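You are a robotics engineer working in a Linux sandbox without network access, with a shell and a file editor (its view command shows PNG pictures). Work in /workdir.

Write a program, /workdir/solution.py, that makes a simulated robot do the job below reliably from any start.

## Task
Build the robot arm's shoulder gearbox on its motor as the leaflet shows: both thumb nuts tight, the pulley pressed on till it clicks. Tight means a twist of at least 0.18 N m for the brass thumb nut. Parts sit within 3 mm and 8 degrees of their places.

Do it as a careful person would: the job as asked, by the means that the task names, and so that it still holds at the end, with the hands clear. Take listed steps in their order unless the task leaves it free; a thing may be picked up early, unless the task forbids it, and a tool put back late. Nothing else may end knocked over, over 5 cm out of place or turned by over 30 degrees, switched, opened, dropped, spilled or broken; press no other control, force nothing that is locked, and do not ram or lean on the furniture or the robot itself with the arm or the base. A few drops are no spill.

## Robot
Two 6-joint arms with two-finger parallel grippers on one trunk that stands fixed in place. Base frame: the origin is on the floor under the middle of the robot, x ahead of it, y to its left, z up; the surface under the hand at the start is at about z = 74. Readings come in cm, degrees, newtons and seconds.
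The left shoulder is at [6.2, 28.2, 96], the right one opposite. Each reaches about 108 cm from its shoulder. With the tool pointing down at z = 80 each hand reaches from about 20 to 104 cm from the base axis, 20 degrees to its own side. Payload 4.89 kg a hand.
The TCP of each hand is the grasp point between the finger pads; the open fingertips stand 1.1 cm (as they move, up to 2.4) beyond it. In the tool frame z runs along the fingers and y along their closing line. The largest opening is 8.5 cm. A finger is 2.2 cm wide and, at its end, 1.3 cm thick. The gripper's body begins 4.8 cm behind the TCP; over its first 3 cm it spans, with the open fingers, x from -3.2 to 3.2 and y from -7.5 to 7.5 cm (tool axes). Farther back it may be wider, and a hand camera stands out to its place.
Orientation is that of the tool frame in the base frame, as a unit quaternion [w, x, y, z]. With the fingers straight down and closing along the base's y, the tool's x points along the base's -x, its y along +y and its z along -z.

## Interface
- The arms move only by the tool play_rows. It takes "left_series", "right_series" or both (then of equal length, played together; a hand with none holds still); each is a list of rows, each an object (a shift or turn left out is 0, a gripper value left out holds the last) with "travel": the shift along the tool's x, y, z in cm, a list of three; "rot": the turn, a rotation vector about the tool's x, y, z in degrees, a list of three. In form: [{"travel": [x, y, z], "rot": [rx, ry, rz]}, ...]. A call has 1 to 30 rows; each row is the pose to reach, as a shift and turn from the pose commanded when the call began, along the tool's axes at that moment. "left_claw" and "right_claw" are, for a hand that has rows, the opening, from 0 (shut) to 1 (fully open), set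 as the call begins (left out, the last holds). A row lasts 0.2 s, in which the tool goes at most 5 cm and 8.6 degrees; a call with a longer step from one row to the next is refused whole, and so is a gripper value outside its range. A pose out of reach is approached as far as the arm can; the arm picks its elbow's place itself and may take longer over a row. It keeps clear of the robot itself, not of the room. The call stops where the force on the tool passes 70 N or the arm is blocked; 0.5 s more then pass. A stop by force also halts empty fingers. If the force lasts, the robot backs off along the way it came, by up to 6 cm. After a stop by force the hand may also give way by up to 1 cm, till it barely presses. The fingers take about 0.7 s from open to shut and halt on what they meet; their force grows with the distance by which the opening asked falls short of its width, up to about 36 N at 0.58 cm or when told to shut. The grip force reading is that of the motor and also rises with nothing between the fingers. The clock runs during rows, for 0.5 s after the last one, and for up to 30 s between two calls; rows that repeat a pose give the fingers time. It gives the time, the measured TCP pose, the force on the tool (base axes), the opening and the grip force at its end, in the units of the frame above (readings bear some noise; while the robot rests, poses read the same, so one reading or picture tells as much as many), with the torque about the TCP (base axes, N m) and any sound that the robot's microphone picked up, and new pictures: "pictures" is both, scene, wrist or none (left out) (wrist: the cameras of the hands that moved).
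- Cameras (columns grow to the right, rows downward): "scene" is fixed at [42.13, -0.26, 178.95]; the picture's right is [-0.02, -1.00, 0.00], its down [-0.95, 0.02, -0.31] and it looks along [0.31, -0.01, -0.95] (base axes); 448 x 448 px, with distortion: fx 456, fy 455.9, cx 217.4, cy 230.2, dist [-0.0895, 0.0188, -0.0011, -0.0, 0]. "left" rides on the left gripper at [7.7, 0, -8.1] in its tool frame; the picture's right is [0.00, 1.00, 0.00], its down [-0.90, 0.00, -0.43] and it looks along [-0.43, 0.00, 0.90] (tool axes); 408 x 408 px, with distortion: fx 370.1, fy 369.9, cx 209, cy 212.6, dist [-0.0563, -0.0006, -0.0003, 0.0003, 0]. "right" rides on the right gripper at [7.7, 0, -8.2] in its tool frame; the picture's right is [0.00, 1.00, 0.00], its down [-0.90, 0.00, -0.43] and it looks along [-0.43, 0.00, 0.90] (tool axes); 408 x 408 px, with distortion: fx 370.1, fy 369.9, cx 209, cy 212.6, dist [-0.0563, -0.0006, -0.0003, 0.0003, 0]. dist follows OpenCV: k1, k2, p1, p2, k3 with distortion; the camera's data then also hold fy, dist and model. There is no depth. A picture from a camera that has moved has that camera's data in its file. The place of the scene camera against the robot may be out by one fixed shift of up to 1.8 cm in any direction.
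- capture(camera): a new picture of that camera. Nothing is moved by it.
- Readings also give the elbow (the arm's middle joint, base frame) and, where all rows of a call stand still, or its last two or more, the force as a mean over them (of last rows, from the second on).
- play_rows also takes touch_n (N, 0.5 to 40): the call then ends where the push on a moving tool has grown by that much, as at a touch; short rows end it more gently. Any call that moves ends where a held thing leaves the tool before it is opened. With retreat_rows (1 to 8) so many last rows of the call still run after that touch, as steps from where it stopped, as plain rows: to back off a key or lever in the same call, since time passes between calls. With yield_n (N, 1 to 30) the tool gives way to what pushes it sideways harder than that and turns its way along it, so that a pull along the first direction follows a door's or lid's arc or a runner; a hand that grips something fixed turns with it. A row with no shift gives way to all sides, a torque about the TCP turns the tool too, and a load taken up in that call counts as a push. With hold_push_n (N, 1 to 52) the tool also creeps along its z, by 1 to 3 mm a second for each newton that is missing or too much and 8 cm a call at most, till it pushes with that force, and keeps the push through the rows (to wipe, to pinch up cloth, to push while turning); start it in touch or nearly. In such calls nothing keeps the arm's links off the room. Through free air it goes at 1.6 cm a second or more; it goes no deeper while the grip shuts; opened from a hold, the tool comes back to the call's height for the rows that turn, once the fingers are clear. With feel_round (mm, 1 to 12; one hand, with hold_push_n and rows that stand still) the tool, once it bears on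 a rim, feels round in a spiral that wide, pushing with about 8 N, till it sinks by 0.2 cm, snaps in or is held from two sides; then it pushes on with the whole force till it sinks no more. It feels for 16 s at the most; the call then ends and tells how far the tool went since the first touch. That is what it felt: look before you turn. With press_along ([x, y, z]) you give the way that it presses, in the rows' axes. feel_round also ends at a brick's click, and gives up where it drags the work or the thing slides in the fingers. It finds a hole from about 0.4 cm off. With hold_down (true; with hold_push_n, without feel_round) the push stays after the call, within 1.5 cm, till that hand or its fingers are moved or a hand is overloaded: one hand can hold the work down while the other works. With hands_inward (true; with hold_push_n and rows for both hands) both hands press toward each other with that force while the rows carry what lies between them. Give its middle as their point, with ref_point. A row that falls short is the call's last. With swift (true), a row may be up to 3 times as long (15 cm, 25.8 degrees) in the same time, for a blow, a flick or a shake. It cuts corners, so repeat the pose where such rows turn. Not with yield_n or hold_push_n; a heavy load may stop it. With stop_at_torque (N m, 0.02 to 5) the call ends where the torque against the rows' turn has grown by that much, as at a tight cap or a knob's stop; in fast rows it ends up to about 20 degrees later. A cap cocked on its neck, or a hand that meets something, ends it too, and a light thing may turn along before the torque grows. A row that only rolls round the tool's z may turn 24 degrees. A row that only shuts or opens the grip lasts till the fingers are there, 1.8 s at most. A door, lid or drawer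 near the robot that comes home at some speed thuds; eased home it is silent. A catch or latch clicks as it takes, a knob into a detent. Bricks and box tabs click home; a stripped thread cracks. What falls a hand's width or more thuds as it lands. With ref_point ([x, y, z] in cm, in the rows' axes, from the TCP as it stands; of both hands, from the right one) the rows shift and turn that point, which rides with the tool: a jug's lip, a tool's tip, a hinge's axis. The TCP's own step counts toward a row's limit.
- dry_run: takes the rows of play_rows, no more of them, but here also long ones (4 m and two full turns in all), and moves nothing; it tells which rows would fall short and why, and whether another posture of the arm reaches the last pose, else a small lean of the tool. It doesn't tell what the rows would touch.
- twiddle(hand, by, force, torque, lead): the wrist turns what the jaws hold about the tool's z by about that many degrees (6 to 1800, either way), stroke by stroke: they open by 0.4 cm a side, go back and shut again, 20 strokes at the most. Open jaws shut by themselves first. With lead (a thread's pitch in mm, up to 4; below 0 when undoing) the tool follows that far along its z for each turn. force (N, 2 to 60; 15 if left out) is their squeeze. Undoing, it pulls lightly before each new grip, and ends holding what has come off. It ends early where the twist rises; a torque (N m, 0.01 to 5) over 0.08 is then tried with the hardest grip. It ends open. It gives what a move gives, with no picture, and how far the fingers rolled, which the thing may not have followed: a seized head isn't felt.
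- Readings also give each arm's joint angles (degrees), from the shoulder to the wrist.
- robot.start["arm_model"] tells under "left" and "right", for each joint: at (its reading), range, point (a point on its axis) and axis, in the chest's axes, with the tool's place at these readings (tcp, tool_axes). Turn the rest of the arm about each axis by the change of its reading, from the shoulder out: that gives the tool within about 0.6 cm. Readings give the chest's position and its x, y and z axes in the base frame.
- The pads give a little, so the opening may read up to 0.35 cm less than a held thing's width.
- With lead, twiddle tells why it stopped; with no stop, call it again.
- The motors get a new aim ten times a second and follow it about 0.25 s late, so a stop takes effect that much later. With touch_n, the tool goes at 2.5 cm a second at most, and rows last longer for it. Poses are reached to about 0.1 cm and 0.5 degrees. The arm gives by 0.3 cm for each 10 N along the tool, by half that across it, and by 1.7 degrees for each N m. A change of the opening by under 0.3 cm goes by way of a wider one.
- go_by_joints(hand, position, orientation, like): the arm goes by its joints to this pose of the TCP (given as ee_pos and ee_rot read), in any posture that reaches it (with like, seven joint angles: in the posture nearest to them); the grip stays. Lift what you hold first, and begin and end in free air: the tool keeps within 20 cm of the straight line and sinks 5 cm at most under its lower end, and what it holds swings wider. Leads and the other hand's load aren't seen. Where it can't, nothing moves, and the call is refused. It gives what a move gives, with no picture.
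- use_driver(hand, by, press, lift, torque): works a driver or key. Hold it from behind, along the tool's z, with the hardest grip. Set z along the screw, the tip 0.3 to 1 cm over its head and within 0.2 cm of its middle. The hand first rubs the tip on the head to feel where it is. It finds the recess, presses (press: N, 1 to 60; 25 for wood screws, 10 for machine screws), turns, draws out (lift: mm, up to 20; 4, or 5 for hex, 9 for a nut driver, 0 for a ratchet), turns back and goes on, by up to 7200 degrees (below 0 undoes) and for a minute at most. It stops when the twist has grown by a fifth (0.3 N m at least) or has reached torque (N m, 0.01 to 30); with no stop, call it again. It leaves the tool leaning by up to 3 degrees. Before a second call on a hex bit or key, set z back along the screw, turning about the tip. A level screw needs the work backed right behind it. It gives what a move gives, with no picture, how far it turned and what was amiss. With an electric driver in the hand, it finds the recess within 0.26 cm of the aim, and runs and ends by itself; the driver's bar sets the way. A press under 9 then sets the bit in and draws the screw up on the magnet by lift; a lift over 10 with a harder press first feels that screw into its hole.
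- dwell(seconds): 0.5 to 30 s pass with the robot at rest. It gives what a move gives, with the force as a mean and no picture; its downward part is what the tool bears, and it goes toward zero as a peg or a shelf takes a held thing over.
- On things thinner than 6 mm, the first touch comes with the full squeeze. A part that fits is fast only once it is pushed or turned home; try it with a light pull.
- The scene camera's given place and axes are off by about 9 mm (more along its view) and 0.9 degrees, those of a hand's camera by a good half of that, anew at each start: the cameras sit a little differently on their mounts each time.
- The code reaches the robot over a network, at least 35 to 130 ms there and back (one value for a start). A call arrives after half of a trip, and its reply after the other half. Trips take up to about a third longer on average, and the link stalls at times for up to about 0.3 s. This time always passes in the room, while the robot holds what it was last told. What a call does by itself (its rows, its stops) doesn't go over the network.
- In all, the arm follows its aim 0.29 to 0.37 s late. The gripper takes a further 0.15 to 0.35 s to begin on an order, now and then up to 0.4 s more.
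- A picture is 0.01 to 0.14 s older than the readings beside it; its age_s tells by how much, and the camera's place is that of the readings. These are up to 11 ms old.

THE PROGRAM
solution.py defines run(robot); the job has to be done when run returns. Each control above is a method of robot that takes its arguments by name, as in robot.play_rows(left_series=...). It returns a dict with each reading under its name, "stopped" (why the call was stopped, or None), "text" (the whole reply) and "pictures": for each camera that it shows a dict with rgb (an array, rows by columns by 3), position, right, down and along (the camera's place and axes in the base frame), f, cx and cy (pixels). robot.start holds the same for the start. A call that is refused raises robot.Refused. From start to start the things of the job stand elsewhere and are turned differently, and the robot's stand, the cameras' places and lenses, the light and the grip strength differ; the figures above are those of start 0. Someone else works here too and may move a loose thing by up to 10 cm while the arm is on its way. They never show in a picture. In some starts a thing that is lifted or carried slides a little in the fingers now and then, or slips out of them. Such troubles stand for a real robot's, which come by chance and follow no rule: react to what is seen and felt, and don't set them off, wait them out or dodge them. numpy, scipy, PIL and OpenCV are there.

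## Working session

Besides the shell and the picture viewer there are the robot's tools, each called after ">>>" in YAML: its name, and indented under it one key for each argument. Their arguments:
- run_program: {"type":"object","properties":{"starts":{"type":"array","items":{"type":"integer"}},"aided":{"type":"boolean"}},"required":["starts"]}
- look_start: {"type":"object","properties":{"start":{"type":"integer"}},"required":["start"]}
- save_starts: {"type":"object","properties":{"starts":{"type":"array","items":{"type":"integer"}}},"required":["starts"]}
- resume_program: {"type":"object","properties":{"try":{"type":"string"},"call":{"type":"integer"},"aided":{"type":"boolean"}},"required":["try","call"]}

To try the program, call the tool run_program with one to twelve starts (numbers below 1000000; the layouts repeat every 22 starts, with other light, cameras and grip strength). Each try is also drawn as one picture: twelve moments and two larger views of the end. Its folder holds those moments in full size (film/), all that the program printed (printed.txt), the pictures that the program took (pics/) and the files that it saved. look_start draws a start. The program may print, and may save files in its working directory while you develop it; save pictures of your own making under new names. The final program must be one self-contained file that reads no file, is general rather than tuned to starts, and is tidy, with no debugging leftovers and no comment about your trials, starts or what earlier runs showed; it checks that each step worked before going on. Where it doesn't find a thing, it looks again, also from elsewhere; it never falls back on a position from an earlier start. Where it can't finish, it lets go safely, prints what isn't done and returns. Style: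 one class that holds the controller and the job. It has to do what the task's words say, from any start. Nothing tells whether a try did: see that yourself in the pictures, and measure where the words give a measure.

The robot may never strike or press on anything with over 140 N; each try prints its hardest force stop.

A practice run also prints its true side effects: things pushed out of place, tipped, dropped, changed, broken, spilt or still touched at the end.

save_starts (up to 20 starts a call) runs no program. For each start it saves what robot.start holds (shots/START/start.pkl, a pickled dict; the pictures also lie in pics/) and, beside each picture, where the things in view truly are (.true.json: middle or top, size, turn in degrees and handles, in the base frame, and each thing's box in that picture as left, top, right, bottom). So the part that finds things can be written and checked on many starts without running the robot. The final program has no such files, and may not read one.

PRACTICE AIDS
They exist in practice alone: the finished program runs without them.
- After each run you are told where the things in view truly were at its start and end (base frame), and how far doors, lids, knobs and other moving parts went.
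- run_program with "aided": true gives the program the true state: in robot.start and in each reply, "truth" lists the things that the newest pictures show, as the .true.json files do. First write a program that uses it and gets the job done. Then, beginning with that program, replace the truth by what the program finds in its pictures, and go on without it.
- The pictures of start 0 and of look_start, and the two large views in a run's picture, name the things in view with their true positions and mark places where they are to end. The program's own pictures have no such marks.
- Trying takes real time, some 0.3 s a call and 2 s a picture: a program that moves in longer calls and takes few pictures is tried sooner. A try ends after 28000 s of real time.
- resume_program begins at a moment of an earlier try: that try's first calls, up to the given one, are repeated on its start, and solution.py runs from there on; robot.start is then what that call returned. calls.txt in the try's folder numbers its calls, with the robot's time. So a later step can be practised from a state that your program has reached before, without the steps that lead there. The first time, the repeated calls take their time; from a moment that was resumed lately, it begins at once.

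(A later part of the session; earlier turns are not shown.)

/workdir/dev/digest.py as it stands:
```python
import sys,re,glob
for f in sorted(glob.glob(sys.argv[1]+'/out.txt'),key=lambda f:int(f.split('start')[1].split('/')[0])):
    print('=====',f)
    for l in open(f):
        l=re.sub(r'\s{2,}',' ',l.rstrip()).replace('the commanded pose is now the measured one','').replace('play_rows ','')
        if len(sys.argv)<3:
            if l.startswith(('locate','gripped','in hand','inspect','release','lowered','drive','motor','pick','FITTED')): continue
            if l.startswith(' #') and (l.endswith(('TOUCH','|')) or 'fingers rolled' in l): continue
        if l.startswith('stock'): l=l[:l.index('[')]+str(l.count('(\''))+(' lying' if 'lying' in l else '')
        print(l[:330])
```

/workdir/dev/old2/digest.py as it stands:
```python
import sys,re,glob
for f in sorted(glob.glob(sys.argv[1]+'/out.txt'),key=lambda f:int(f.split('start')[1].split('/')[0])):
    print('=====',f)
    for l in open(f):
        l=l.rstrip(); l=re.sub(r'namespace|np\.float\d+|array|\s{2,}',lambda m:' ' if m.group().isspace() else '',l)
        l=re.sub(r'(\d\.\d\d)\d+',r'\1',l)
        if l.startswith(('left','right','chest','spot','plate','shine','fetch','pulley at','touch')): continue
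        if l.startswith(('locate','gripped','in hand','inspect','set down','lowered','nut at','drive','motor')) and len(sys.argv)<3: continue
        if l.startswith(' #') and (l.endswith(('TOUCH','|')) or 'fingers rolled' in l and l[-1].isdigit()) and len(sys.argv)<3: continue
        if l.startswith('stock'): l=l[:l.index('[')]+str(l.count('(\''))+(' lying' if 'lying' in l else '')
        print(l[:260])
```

>>> run_program:
  starts: [400,401,402,403,404,405,406,407,408,409,410,411]

```text
start 400: the program ran to its end; ended at 1409 s after 629 calls; force stops 0; side effects: none; picture: runs/051_start400/film.png
truly, at the start (base frame, cm): steel bearing middle [70.0, 16.2, 74.6], turned -122.0 degrees; steel bearing middle [85.5, 6.7, 74.6], turned 28.0 degrees; orange lobed disc middle [77.6, 18.6, 74.6], turned -101.0 degrees; steel ring pin middle [65.8, -20.4, 75.7], turned 52.0 degrees; steel ring pin middle [68.5, -13.0, 75.7], turned 90.0 degrees; steel ring pin middle [92.7, -9.3, 75.7], turned 119.0 degrees; steel ring pin middle [64.8, -12.0, 75.7], turned -123.0 degrees; steel ring pin middle [65.1, -8.2, 75.7], turned -79.0 degrees; steel ring pin middle [82.3, -28.1, 75.7], turned -129.0 degrees; steel ring pin middle [64.8, -30.0, 75.7], turned -115.0 degrees; teal output rotor middle [77.4, 27.0, 76.8], turned 156.0 degrees; white gearbox cover middle [67.8, 2.5, 74.8], turned 70.0 degrees; brass thumb nut middle [90.6, -38.3, 74.7], turned 118.0 degrees; brass thumb nut middle [91.1, 1.6, 74.7], turned -179.0 degrees; white timing pulley middle [92.8, -27.9, 74.9], turned 43.0 degrees; shoulder motor middle [81.0, -5.0, 79.3], turned -90.0 degrees
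truly, at the end (base frame, cm): steel bearing middle [81.0, -5.0, 84.4], turned -154.0 degrees; steel ring pin middle [77.8, -4.3, 81.1], turned -113.0 degrees; teal output rotor middle [81.0, -5.0, 83.5], turned 150.0 degrees; white gearbox cover middle [80.9, -5.0, 83.7], turned 90.0 degrees; brass thumb nut middle [81.0, -10.8, 84.1], turned 103.0 degrees; brass thumb nut middle [81.0, 0.8, 84.1], turned -154.0 degrees; white timing pulley middle [81.0, -5.0, 86.1], turned 32.0 degrees
Trouble: the fingers missed the bearing.
Trouble: the cover slid in the fingers.
The gearbox is built: both nuts are tight and the pulley has clicked.

start 401: the program ran to its end; ended at 1584 s after 679 calls; force stops 0; side effects: none; picture: runs/051_start401/film.png
truly, at the start (base frame, cm): steel bearing middle [79.0, -11.5, 74.6], turned -4.0 degrees; steel bearing middle [91.3, -11.0, 74.6], turned -155.0 degrees; orange lobed disc middle [70.7, 31.0, 74.6], turned 28.0 degrees; steel ring pin middle [87.5, -19.9, 75.7], turned 91.0 degrees; steel ring pin middle [71.9, 5.5, 75.7], turned -161.0 degrees; steel ring pin middle [65.3, -4.4, 75.7], turned -68.0 degrees; steel ring pin middle [66.8, -33.2, 75.7], turned -104.0 degrees; steel ring pin middle [68.1, 1.0, 75.7], turned 151.0 degrees; steel ring pin middle [72.8, -4.2, 75.7], turned -139.0 degrees; steel ring pin middle [95.5, -5.1, 75.7], turned 125.0 degrees; teal output rotor middle [79.7, 15.7, 76.8], turned -18.0 degrees; white gearbox cover middle [91.3, 19.2, 74.8], turned -120.0 degrees; brass thumb nut middle [89.4, -28.3, 74.7], turned -157.0 degrees; brass thumb nut middle [70.0, 13.1, 74.7], turned 102.0 degrees; white timing pulley middle [61.8, -11.2, 74.9], turned -20.0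 degrees; shoulder motor middle [81.0, 0.0, 79.3], turned -90.0 degrees
truly, at the end (base frame, cm): teal output rotor middle [81.0, 0.0, 83.5], turned -30.0 degrees; white gearbox cover middle [81.0, 0.0, 83.7], turned -89.0 degrees; brass thumb nut middle [81.0, 5.8, 84.1], turned -153.0 degrees; brass thumb nut middle [81.0, -5.8, 84.1], turned 53.0 degrees; white timing pulley middle [81.0, 0.0, 86.1], turned -30.0 degrees
Trouble: the pin slipped out of the fingers.
Trouble: the fingers missed the nut.
The gearbox is built: both nuts are tight and the pulley has clicked.

start 402: the program ran to its end; ended at 1513 s after 620 calls; force stops 0; side effects: none; picture: runs/051_start402/film.png
truly, at the start (base frame, cm): steel bearing middle [74.6, 22.4, 74.6], turned -160.0 degrees; steel bearing middle [72.5, 27.9, 74.6], turned 43.0 degrees; orange lobed disc middle [65.5, 1.3, 74.6], turned 148.0 degrees; steel ring pin middle [68.7, -11.6, 75.7], turned -76.0 degrees; steel ring pin middle [91.7, -31.6, 75.7], turned -41.0 degrees; steel ring pin middle [80.8, 13.8, 75.7], turned -126.0 degrees; steel ring pin middle [70.8, -6.6, 75.7], turned 16.0 degrees; steel ring pin middle [87.6, -35.0, 75.7], turned -129.0 degrees; steel ring pin middle [87.3, -11.0, 75.7], turned -164.0 degrees; steel ring pin middle [77.5, -37.5, 75.7], turned 166.0 degrees; teal output rotor middle [92.2, -3.3, 76.8], turned 167.0 degrees; white gearbox cover middle [89.9, 24.9, 74.8], turned -105.0 degrees; brass thumb nut middle [85.9, -27.8, 74.7], turned -69.0 degrees; brass thumb nut middle [91.7, -13.1, 74.7], turned 180.0 degrees; white timing pulley middle [81.7, -14.5, 74.9], turned -83.0 degrees
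truly, at the end (base frame, cm): steel bearing middle [81.0, 0.0, 84.4], turned -158.0 degrees; steel ring pin middle [77.9, 0.7, 81.1], turned -99.0 degrees; teal output rotor middle [81.0, 0.0, 83.5], turned 151.0 degrees; white gearbox cover middle [81.0, 0.0, 83.7], turned -90.0 degrees; brass thumb nut middle [81.0, 5.8, 84.1], turned -64.0 degrees; brass thumb nut middle [81.0, -5.8, 84.1], turned 146.0 degrees; white timing pulley middle [81.0, 0.0, 86.1], turned -90.0 degrees
Trouble: the nut slipped out of the fingers.
Trouble: the fingers missed the bearing.
The gearbox is built: both nuts are tight and the pulley has clicked.

start 403: the program ran to its end; ended at 1353 s after 626 calls; force stops 0; side effects: none; picture: runs/051_start403/film.png
truly, at the start (base frame, cm): steel bearing middle [72.4, 19.6, 74.6], turned 160.0 degrees; steel bearing middle [74.2, 29.6, 74.6], turned -142.0 degrees; orange lobed disc middle [81.5, 39.0, 74.6], turned -14.0 degrees; steel ring pin middle [86.5, -10.8, 75.7], turned -62.0 degrees; steel ring pin middle [72.3, -17.3, 75.7], turned -48.0 degrees; steel ring pin middle [78.5, 22.2, 75.7], turned 13.0 degrees; steel ring pin middle [68.9, -10.3, 75.7], turned -156.0 degrees; steel ring pin middle [85.4, -3.9, 75.7], turned 77.0 degrees; steel ring pin middle [86.6, 25.0, 75.7], turned 21.0 degrees; steel ring pin middle [82.2, 25.8, 75.7], turned -175.0 degrees; teal output rotor middle [70.9, 9.3, 76.8], turned -93.0 degrees; white gearbox cover middle [106.7, 37.1, 74.8], turned -9.0 degrees; brass thumb nut middle [72.6, 2.0, 74.7], turned 82.0 degrees; brass thumb nut middle [99.7, 5.4, 74.7], turned 114.0 degrees; white timing pulley middle [100.2, -7.8, 74.9], turned 168.0 degrees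; shoulder motor middle [86.0, 10.0, 79.3], turned -90.0 degrees
truly, at the end (base frame, cm): steel ring pin middle [83.5, 8.0, 81.1], turned -66.0 degrees; steel ring pin middle [82.8, 10.7, 81.1], turned 168.0 degrees; white gearbox cover middle [86.0, 9.9, 83.7], turned -90.0 degrees; brass thumb nut middle [86.0, 4.2, 84.1], turned 49.0 degrees; brass thumb nut middle [86.0, 15.8, 84.1], turned 123.0 degrees; white timing pulley middle [86.0, 10.0, 86.1], turned -150.0 degrees
The gearbox is built: both nuts are tight and the pulley has clicked.

start 404: the program ran to its end; ended at 1601 s after 642 calls; force stops 0; side effects: none; picture: runs/051_start404/film.png
truly, at the start (base frame, cm): steel bearing middle [90.6, -12.0, 74.6], turned 166.0 degrees; steel bearing middle [70.2, 4.5, 74.6], turned -11.0 degrees; orange lobed disc middle [83.6, -20.5, 74.6], turned 67.0 degrees; steel ring pin middle [80.2, -39.0, 75.7], turned -66.0 degrees; steel ring pin middle [72.7, -11.8, 75.7], turned -125.0 degrees; steel ring pin middle [67.8, -10.5, 75.7], turned -163.0 degrees; steel ring pin middle [71.6, -1.4, 75.7], turned -153.0 degrees; steel ring pin middle [89.5, -6.0, 75.7], turned 124.0 degrees; steel ring pin middle [63.9, -26.1, 75.7], turned 107.0 degrees; steel ring pin middle [64.4, -30.5, 75.7], turned -56.0 degrees; teal output rotor middle [71.6, 28.7, 76.8], turned -89.0 degrees; white gearbox cover middle [79.5, 14.4, 74.8], turned -151.0 degrees; brass thumb nut middle [71.1, -42.4, 74.7], turned 119.0 degrees; brass thumb nut middle [65.8, -21.1, 74.7], turned 179.0 degrees; white timing pulley middle [90.3, -30.8, 74.9], turned 118.0 degrees; shoulder motor middle [81.0, -5.0, 79.3], turned -90.0 degrees
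truly, at the end (base frame, cm): teal output rotor middle [81.0, -5.0, 83.5], turned -90.0 degrees; white gearbox cover middle [81.0, -4.9, 83.7], turned -90.0 degrees; brass thumb nut middle [81.0, 0.8, 84.1], turned -149.0 degrees; brass thumb nut middle [81.0, -10.8, 84.1], turned 146.0 degrees; white timing pulley middle [81.0, -5.0, 86.1], turned 150.0 degrees
Trouble: the nut slipped out of the fingers.
The gearbox is built: both nuts are tight and the pulley has clicked.

start 405: the program ran to its end; ended at 1940 s after 838 calls; force stops 0; side effects: none; picture: runs/051_start405/film.png
truly, at the start (base frame, cm): steel bearing middle [73.8, 34.3, 74.6], turned 73.0 degrees; steel bearing middle [69.2, 26.3, 74.6], turned 97.0 degrees; orange lobed disc middle [91.6, 29.2, 74.6], turned 171.0 degrees; steel ring pin middle [67.0, -1.5, 75.7], turned 62.0 degrees; steel ring pin middle [81.5, -16.9, 75.7], turned 121.0 degrees; steel ring pin middle [87.1, -1.7, 75.7], turned 99.0 degrees; steel ring pin middle [76.6, 2.1, 74.8], turned -94.0 degrees; steel ring pin middle [76.7, 11.9, 75.7], turned 24.0 degrees; steel ring pin middle [73.4, 2.1, 75.7], turned 130.0 degrees; steel ring pin middle [87.4, -11.1, 75.7], turned 95.0 degrees; teal output rotor middle [71.2, 16.5, 76.8], turned 41.0 degrees; white gearbox cover middle [86.7, 44.2, 74.8], turned 49.0 degrees; brass thumb nut middle [98.4, 20.7, 74.7], turned -155.0 degrees; brass thumb nut middle [98.5, 9.4, 74.7], turned -62.0 degrees; white timing pulley middle [72.1, -7.1, 74.9], turned -168.0 degrees
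truly, at the end (base frame, cm): steel ring pin middle [82.9, 15.7, 81.1], turned -20.0 degrees; white gearbox cover middle [86.0, 15.0, 83.7], turned 90.0 degrees; brass thumb nut middle [86.0, 9.2, 84.1], turned -156.0 degrees; brass thumb nut middle [86.0, 20.8, 84.1], turned -128.0 degrees; white timing pulley middle [86.0, 15.0, 86.1], turned -150.0 degrees
Trouble: the pin slipped out of the fingers.
Trouble: the nut slipped out of the fingers.
Trouble: the nut slipped out of the fingers.
The gearbox is built: both nuts are tight and the pulley has clicked.

start 406: the program ran to its end; ended at 1730 s after 763 calls; force stops 0; side effects: none; picture: runs/051_start406/film.png
truly, at the start (base frame, cm): steel bearing middle [77.3, -1.7, 74.6], turned -5.0 degrees; steel bearing middle [73.9, 23.8, 74.6], turned 93.0 degrees; orange lobed disc middle [72.7, 15.1, 74.6], turned 48.0 degrees; steel ring pin middle [87.5, -10.1, 75.7], turned 28.0 degrees; steel ring pin middle [69.6, -4.0, 75.7], turned 22.0 degrees; steel ring pin middle [99.7, -16.4, 75.7], turned -94.0 degrees; steel ring pin middle [73.5, 6.0, 75.7], turned 112.0 degrees; steel ring pin middle [73.9, -6.7, 75.7], turned -106.0 degrees; steel ring pin middle [75.7, -26.7, 75.7], turned 160.0 degrees; steel ring pin middle [71.9, -0.2, 75.7], turned 68.0 degrees; teal output rotor middle [83.3, 26.9, 76.8], turned 45.0 degrees; white gearbox cover middle [93.5, 38.5, 74.8], turned 168.0 degrees; brass thumb nut middle [96.6, 12.0, 74.7], turned 169.0 degrees; brass thumb nut middle [69.9, -15.3, 74.7], turned 154.0 degrees; white timing pulley middle [90.4, -29.7, 74.9], turned -62.0 degrees
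truly, at the end (base frame, cm): steel ring pin middle [82.9, 5.7, 81.1], turned 92.0 degrees; white gearbox cover middle [86.0, 4.9, 83.7], turned 90.0 degrees; brass thumb nut middle [86.0, 10.8, 84.1], turned -142.0 degrees; brass thumb nut middle [86.0, -0.8, 84.1], turned -83.0 degrees; white timing pulley middle [86.0, 5.0, 86.1], turned -30.0 degrees
Trouble: the pin slipped out of the fingers.
Trouble: the nut slipped out of the fingers.
Trouble: the fingers missed the nut.
The gearbox is built: both nuts are tight and the pulley has clicked.

start 407: the program ran to its end; ended at 1311 s after 595 calls; force stops 0; side effects: none; picture: runs/051_start407/film.png
truly, at the start (base frame, cm): steel bearing middle [69.1, -1.3, 74.6], turned 132.0 degrees; steel bearing middle [92.7, 35.6, 74.6], turned -33.0 degrees; orange lobed disc middle [68.0, 25.0, 74.6], turned -165.0 degrees; steel ring pin middle [99.6, -10.0, 75.7], turned 142.0 degrees; steel ring pin middle [69.7, 17.4, 75.7], turned -87.0 degrees; steel ring pin middle [69.7, 6.7, 75.7], turned 8.0 degrees; steel ring pin middle [79.6, -3.4, 75.7], turned 145.0 degrees; steel ring pin middle [95.4, 14.7, 75.7], turned -19.0 degrees; steel ring pin middle [72.0, 13.5, 75.7], turned -101.0 degrees; steel ring pin middle [80.3, -14.1, 75.7], turned 81.0 degrees; teal output rotor middle [69.4, 38.2, 76.8], turned -39.0 degrees; white gearbox cover middle [81.5, 31.9, 74.8], turned 173.0 degrees; brass thumb nut middle [65.2, 3.2, 74.7], turned -90.0 degrees; brass thumb nut middle [88.8, -9.6, 74.7], turned 118.0 degrees; white timing pulley middle [92.3, 1.8, 74.9], turned 133.0 degrees; shoulder motor middle [81.0, 10.0, 79.3], turned -90.0 degrees
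truly, at the end (base frame, cm): steel ring pin middle [78.5, 8.0, 81.1], turned 68.0 degrees; steel ring pin middle [77.8, 10.8, 81.1], turned 101.0 degrees; white gearbox cover middle [81.0, 10.0, 83.7], turned 90.0 degrees; brass thumb nut middle [80.9, 4.2, 84.1], turned -97.0 degrees; brass thumb nut middle [81.0, 15.8, 84.1], turned 162.0 degrees; white timing pulley middle [81.0, 10.0, 86.1], turned -150.0 degrees
The gearbox is built: both nuts are tight and the pulley has clicked.

start 408: the program ran to its end; ended at 1394 s after 615 calls; force stops 10, the hardest at 120 N; side effects: gb rotor is still touched; picture: runs/051_start408/film.png
truly, at the start (base frame, cm): steel bearing middle [67.1, 19.9, 74.6], turned 163.0 degrees; steel bearing middle [71.9, 20.0, 74.6], turned -148.0 degrees; orange lobed disc middle [77.1, 47.8, 74.6], turned 39.0 degrees; steel ring pin middle [97.4, 3.6, 75.7], turned 96.0 degrees; steel ring pin middle [92.5, 5.6, 75.7], turned 17.0 degrees; steel ring pin middle [72.2, 11.5, 75.7], turned 56.0 degrees; steel ring pin middle [88.3, -3.2, 75.7], turned 167.0 degrees; steel ring pin middle [65.3, -0.3, 75.7], turned 152.0 degrees; steel ring pin middle [68.2, 24.4, 75.7], turned 123.0 degrees; steel ring pin middle [75.4, -16.5, 74.6], turned -169.0 degrees; teal output rotor middle [73.4, 33.2, 76.8], turned -8.0 degrees; white gearbox cover middle [87.8, 41.4, 74.8], turned -103.0 degrees; brass thumb nut middle [66.8, -13.6, 74.7], turned -8.0 degrees; brass thumb nut middle [82.5, -17.5, 74.7], turned 87.0 degrees; white timing pulley middle [92.4, 19.2, 74.9], turned 18.0 degrees; shoulder motor middle [81.0, 15.0, 79.3], turned -90.0 degrees
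truly, at the end (base frame, cm): steel bearing middle [69.1, 15.0, 84.5], turned -147.0 degrees; steel ring pin middle [65.9, 15.6, 81.2], turned 131.0 degrees; teal output rotor middle [69.2, 15.0, 84.0], turned -23.0 degrees; white gearbox cover middle [69.1, 15.0, 83.7], turned -87.0 degrees; brass thumb nut middle [69.4, 9.2, 84.1], turned -20.0 degrees; brass thumb nut middle [68.8, 20.8, 84.1], turned 84.0 degrees; white timing pulley middle [92.4, 19.2, 74.9], turned 18.0 degrees; shoulder motor middle [69.1, 15.0, 79.4], turned -87.0 degrees; leaflet middle [114.2, 18.5, 87.3], turned -76.0 degrees
Trouble: the bearing slipped out of the fingers.
Trouble: stopped in row 13 (left hand): the force on the tool passed its limit at 87 N (the readings are from after the stop); the commanded pose is now the measured one.
Trouble: stopped in row 10 (left hand): the force on the tool passed its limit at 119 N (the readings are from after the stop); the commanded pose is now the measured one.
Trouble: stopped in row 12 (left hand): the force on the tool passed its limit at 113 N (the readings are from after the stop); the commanded pose is now the measured one.
Trouble: stopped in row 12 (left hand): the force on the tool passed its limit at 80 N (the readings are from after the stop); the commanded pose is now the measured one.
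Trouble: stopped in row 12 (left hand): the force on the tool passed its limit at 120 N (the readings are from after the stop); the commanded pose is now the measured one.
Trouble: stopped in row 12 (left hand): the force on the tool passed its limit at 104 N (the readings are from after the stop); the commanded pose is now the measured one.
Trouble: stopped in row 12 (left hand): the force on the tool passed its limit at 118 N (the readings are from after the stop); the commanded pose is now the measured one.
Trouble: stopped in row 12 (left hand): the force on the tool passed its limit at 81 N (the readings are from after the stop); the commanded pose is now the measured one.
Trouble: stopped in row 12 (left hand): the force on the tool passed its limit at 115 N (the readings are from after the stop); the commanded pose is now the measured one.
The gearbox is not finished, because stopped in row 12 (left hand): the force on the tool passed its limit at 115 N (the readings are from after the stop); the commanded pose is now the measured one. Not fitted: 1 x bearing, 1 x pulley.
The hands could not be taken clear, because stopped in row 12 (left hand): the force on the tool passed its limit at 107 N (the readings are from after the stop); the commanded pose is now the measured one.

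start 409: the program ran to its end; ended at 1336 s after 588 calls; force stops 0; side effects: none; picture: runs/051_start409/film.png
truly, at the start (base frame, cm): steel bearing middle [92.6, -10.2, 74.6], turned 105.0 degrees; steel bearing middle [66.7, 18.3, 74.6], turned -109.0 degrees; orange lobed disc middle [64.2, -9.1, 74.6], turned -86.0 degrees; steel ring pin middle [69.1, -32.9, 75.7], turned -176.0 degrees; steel ring pin middle [88.3, -31.9, 75.7], turned -89.0 degrees; steel ring pin middle [93.7, -16.5, 75.7], turned 121.0 degrees; steel ring pin middle [83.8, -16.4, 75.7], turned 97.0 degrees; steel ring pin middle [69.3, -18.2, 75.7], turned 139.0 degrees; steel ring pin middle [65.1, -3.9, 75.7], turned 63.0 degrees; steel ring pin middle [85.0, -33.4, 75.7], turned 63.0 degrees; teal output rotor middle [66.7, 24.6, 76.8], turned -117.0 degrees; white gearbox cover middle [82.8, 15.7, 74.8], turned 166.0 degrees; brass thumb nut middle [63.7, 7.0, 74.7], turned 150.0 degrees; brass thumb nut middle [92.6, -4.3, 74.7], turned 167.0 degrees; white timing pulley middle [86.2, -22.2, 74.9], turned 81.0 degrees; shoulder motor middle [81.0, 0.0, 79.3], turned -90.0 degrees
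truly, at the end (base frame, cm): steel bearing middle [81.0, 0.0, 84.4], turned 118.0 degrees; steel ring pin middle [78.5, -2.0, 81.1], turned 135.0 degrees; teal output rotor middle [81.0, 0.0, 83.5], turned -150.0 degrees; white gearbox cover middle [81.0, 0.0, 83.7], turned 90.0 degrees; brass thumb nut middle [81.0, -5.8, 84.1], turned 116.0 degrees; brass thumb nut middle [81.0, 5.8, 84.1], turned 166.0 degrees; white timing pulley middle [81.0, 0.0, 86.1], turned 90.0 degrees
The gearbox is built: both nuts are tight and the pulley has clicked.

start 410: the program ran to its end; ended at 1970 s after 868 calls; force stops 0; side effects: none; picture: runs/051_start410/film.png
truly, at the start (base frame, cm): steel bearing middle [92.8, 27.9, 74.6], turned -59.0 degrees; steel bearing middle [101.9, -9.7, 74.6], turned -158.0 degrees; orange lobed disc middle [72.5, -13.1, 74.6], turned 96.0 degrees; steel ring pin middle [97.6, -10.1, 75.7], turned -89.0 degrees; steel ring pin middle [86.4, -28.7, 75.7], turned -154.0 degrees; steel ring pin middle [72.5, -4.2, 75.7], turned 38.0 degrees; steel ring pin middle [77.9, -11.5, 75.7], turned -108.0 degrees; steel ring pin middle [72.8, -0.5, 75.7], turned -26.0 degrees; steel ring pin middle [89.2, -35.1, 75.7], turned -23.0 degrees; steel ring pin middle [89.8, -19.9, 75.7], turned 73.0 degrees; teal output rotor middle [72.1, 15.2, 76.8], turned 102.0 degrees; white gearbox cover middle [84.0, 13.5, 74.8], turned 60.0 degrees; brass thumb nut middle [72.6, -38.3, 74.7], turned -51.0 degrees; brass thumb nut middle [71.2, -32.8, 74.7], turned -96.0 degrees; white timing pulley middle [91.2, -27.3, 74.9], turned 78.0 degrees; shoulder motor middle [86.0, -5.0, 79.3], turned -90.0 degrees
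truly, at the end (base frame, cm): steel bearing middle [86.0, -5.0, 84.4], turned -149.0 degrees; steel ring pin middle [82.9, -4.3, 81.1], turned -99.0 degrees; teal output rotor middle [86.0, -5.0, 83.5], turned 92.0 degrees; white gearbox cover middle [86.1, -5.0, 83.7], turned 90.0 degrees; brass thumb nut middle [86.0, -10.8, 84.1], turned -64.0 degrees; brass thumb nut middle [86.0, 0.8, 84.1], turned -69.0 degrees; white timing pulley middle [86.0, -5.0, 86.1], turned 91.0 degrees
Trouble: the pin slipped out of the fingers.
Trouble: the pin slipped out of the fingers.
Trouble: the cover slipped out of the fingers.
Trouble: the cover slipped out of the fingers.
Trouble: the cover slipped out of the fingers.
The gearbox is built: both nuts are tight and the pulley has clicked.

start 411: the program ran to its end; ended at 1763 s after 772 calls; force stops 0; side effects: none; picture: runs/051_start411/film.png
truly, at the start (base frame, cm): steel bearing middle [72.5, -11.2, 74.6], turned 68.0 degrees; steel bearing middle [75.0, 8.2, 74.6], turned -106.0 degrees; orange lobed disc middle [79.0, 32.7, 74.6], turned -64.0 degrees; steel ring pin middle [71.8, -2.5, 75.7], turned -109.0 degrees; steel ring pin middle [70.6, -6.4, 75.7], turned 50.0 degrees; steel ring pin middle [89.5, -10.6, 75.7], turned -177.0 degrees; steel ring pin middle [68.8, -12.2, 75.7], turned -89.0 degrees; steel ring pin middle [99.1, 10.7, 75.7], turned -12.0 degrees; steel ring pin middle [95.0, -16.7, 75.7], turned -36.0 degrees; steel ring pin middle [83.2, -29.0, 75.7], turned 10.0 degrees; teal output rotor middle [74.6, 14.5, 76.8], turned 76.0 degrees; white gearbox cover middle [94.6, 23.3, 74.8], turned -98.0 degrees; brass thumb nut middle [91.8, -26.3, 74.7],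 turned -166.0 degrees; brass thumb nut middle [89.1, -16.0, 74.7], turned 1.0 degrees; white timing pulley middle [109.3, -16.8, 74.9], turned -45.0 degrees; shoulder motor middle [86.0, 5.0, 79.3], turned -90.0 degrees
truly, at the end (base frame, cm): steel ring pin middle [83.5, 3.0, 81.1], turned -48.0 degrees; steel ring pin middle [82.9, 5.7, 81.1], turned 29.0 degrees; white gearbox cover middle [86.0, 5.0, 83.7], turned -90.0 degrees; brass thumb nut middle [86.0, -0.8, 84.1], turned -177.0 degrees; brass thumb nut middle [86.0, 10.8, 84.1], turned 19.0 degrees; white timing pulley middle [86.0, 5.0, 86.1], turned 90.0 degrees
Trouble: the pin slipped out of the fingers.
Trouble: the pin slipped out of the fingers.
Trouble: the rotor did not go into its seat.
The gearbox is built: both nuts are tight and the pulley has clicked.
```

```bash
cd /workdir/dev; python digest.py '../runs/051_start408' all | sed -n '/FITTED nut 13/,$p' | head -60
```

```text
FITTED nut 13 1297.5
locate 572 bearing [71.85 20.11 73.98] [ 0. -0.09 0. ] 0.0 0.86 0.89
pick 572 1302.8 bearing [71.85 20.02 73.98] left 0 [-10. 0. 0.] 1.7
in hand 579 bearing [71.85 20. 73.98] [ 0.01 -0.02 0. ] -0.0 0.86 0.72
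gripped 580 1.94 [0.05 0. 2.98] 43.5
in hand 582 bearing [80.91 15.01 88.28] [ 0.02 -0.02 0. ] -0.0 0.78 0.86
 #591 t=1333.9 l {'touch_n': 6.0} pos=[81.06, 14.97, 87.42] F=[0.2, -0.6, 0.0] w=1.94 | stopped in row 3 (left hand): TOUCH
Trouble: the bearing slipped out of the fingers.
put_aside 596 bearing [81.03 15.03 85.78]
 #597 t=1345.2 l {} pos=[72.72, 15.1, 88.37] F=[4.8, -0.9, -13.9] w=1.19 | stops so far: 1, the hardest at 87 N stopped in row 13 (left hand): the force on the tool passed its limit at 87 N (the readings are from after the stop); 
Trouble: stopped in row 13 (left hand): the force on the tool passed its limit at 87 N (the readings are from after the stop); .
put_aside 598 bearing [72.84 15.13 86.91]
 #599 t=1350.8 l {} pos=[70.02, 15.11, 87.87] F=[-2.9, 0.6, -7.3] w=1.19 | stops so far: 2, the hardest at 119 N stopped in row 10 (left hand): the force on the tool passed its limit at 119 N (the readings are from after the stop); 
Trouble: stopped in row 10 (left hand): the force on the tool passed its limit at 119 N (the readings are from after the stop); .
put_aside 600 bearing [70.18 15.13 86.14]
 #601 t=1356.2 l {} pos=[68.81, 14.98, 87.91] F=[-4.8, 2.7, -11.4] w=1.14 | stops so far: 3, the hardest at 119 N stopped in row 12 (left hand): the force on the tool passed its limit at 113 N (the readings are from after the stop); 
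Trouble: stopped in row 12 (left hand): the force on the tool passed its limit at 113 N (the readings are from after the stop); .
put_aside 602 bearing [68.9 15.06 86.19]
 #603 t=1361.6 l {} pos=[68.92, 14.92, 87.93] F=[-7.6, 1.7, -7.9] w=1.14 | stops so far: 4, the hardest at 119 N stopped in row 12 (left hand): the force on the tool passed its limit at 80 N (the readings are from after the stop); 
Trouble: stopped in row 12 (left hand): the force on the tool passed its limit at 80 N (the readings are from after the stop); .
put_aside 604 bearing [68.96 14.97 86.16]
 #605 t=1366.9 l {} pos=[69.01, 14.99, 87.89] F=[-4.0, 2.8, -9.6] w=1.14 | stops so far: 5, the hardest at 120 N stopped in row 12 (left hand): the force on the tool passed its limit at 120 N (the readings are from after the stop); 
Trouble: stopped in row 12 (left hand): the force on the tool passed its limit at 120 N (the readings are from after the stop); .
put_aside 606 bearing [69.14 15.06 86.21]
 #607 t=1372.4 l {} pos=[68.95, 14.95, 87.9] F=[-9.1, -0.4, -6.6] w=1.14 | stops so far: 6, the hardest at 120 N stopped in row 12 (left hand): the force on the tool passed its limit at 104 N (the readings are from after the stop); 
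Trouble: stopped in row 12 (left hand): the force on the tool passed its limit at 104 N (the readings are from after the stop); .
put_aside 608 bearing [69.13 15.04 86.13]
 #609 t=1377.8 l {} pos=[68.81, 14.99, 87.89] F=[-5.2, 3.7, -9.6] w=1.14 | stops so far: 7, the hardest at 120 N stopped in row 12 (left hand): the force on the tool passed its limit at 118 N (the readings are from after the stop); 
Trouble: stopped in row 12 (left hand): the force on the tool passed its limit at 118 N (the readings are from after the stop); .
put_aside 610 bearing [68.88 15. 86.2 ]
 #611 t=1383.2 l {} pos=[68.92, 15.06, 87.89] F=[-6.5, 2.8, -10.5] w=1.14 | stops so far: 8, the hardest at 120 N stopped in row 12 (left hand): the force on the tool passed its limit at 81 N (the readings are from after the stop); 
Trouble: stopped in row 12 (left hand): the force on the tool passed its limit at 81 N (the readings are from after the stop); .
put_aside 612 bearing [68.94 15.06 86.34]
 #613 t=1388.4 l {} pos=[69.13, 14.95, 87.95] F=[-4.4, 3.6, -11.0] w=1.14 | stops so far: 9, the hardest at 120 N stopped in row 12 (left hand): the force on the tool passed its limit at 115 N (the readings are from after the stop); 
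Trouble: stopped in row 12 (left hand): the force on the tool passed its limit at 115 N (the readings are from after the stop); .
The gearbox is not finished, because stopped in row 12 (left hand): the force on the tool passed its limit at 115 N (the readings are from after the stop); . Not fitted: 1 x bearing, 1 x pulley.
put_aside 614 bearing [69.23 15. 86.23]
 #615 t=1394.2 l {} pos=[68.94, 14.99, 87.92] F=[-8.0, 2.4, -7.2] w=1.14 | stops so far: 10, the hardest at 120 N stopped in row 12 (left hand): the force on the tool passed its limit at 107 N (the readings are from after the stop); 
The hands could not be taken clear, because stopped in row 12 (left hand): the force on the tool passed its limit at 107 N (the readings are from after the stop); .
DONE 1394.2 615
```

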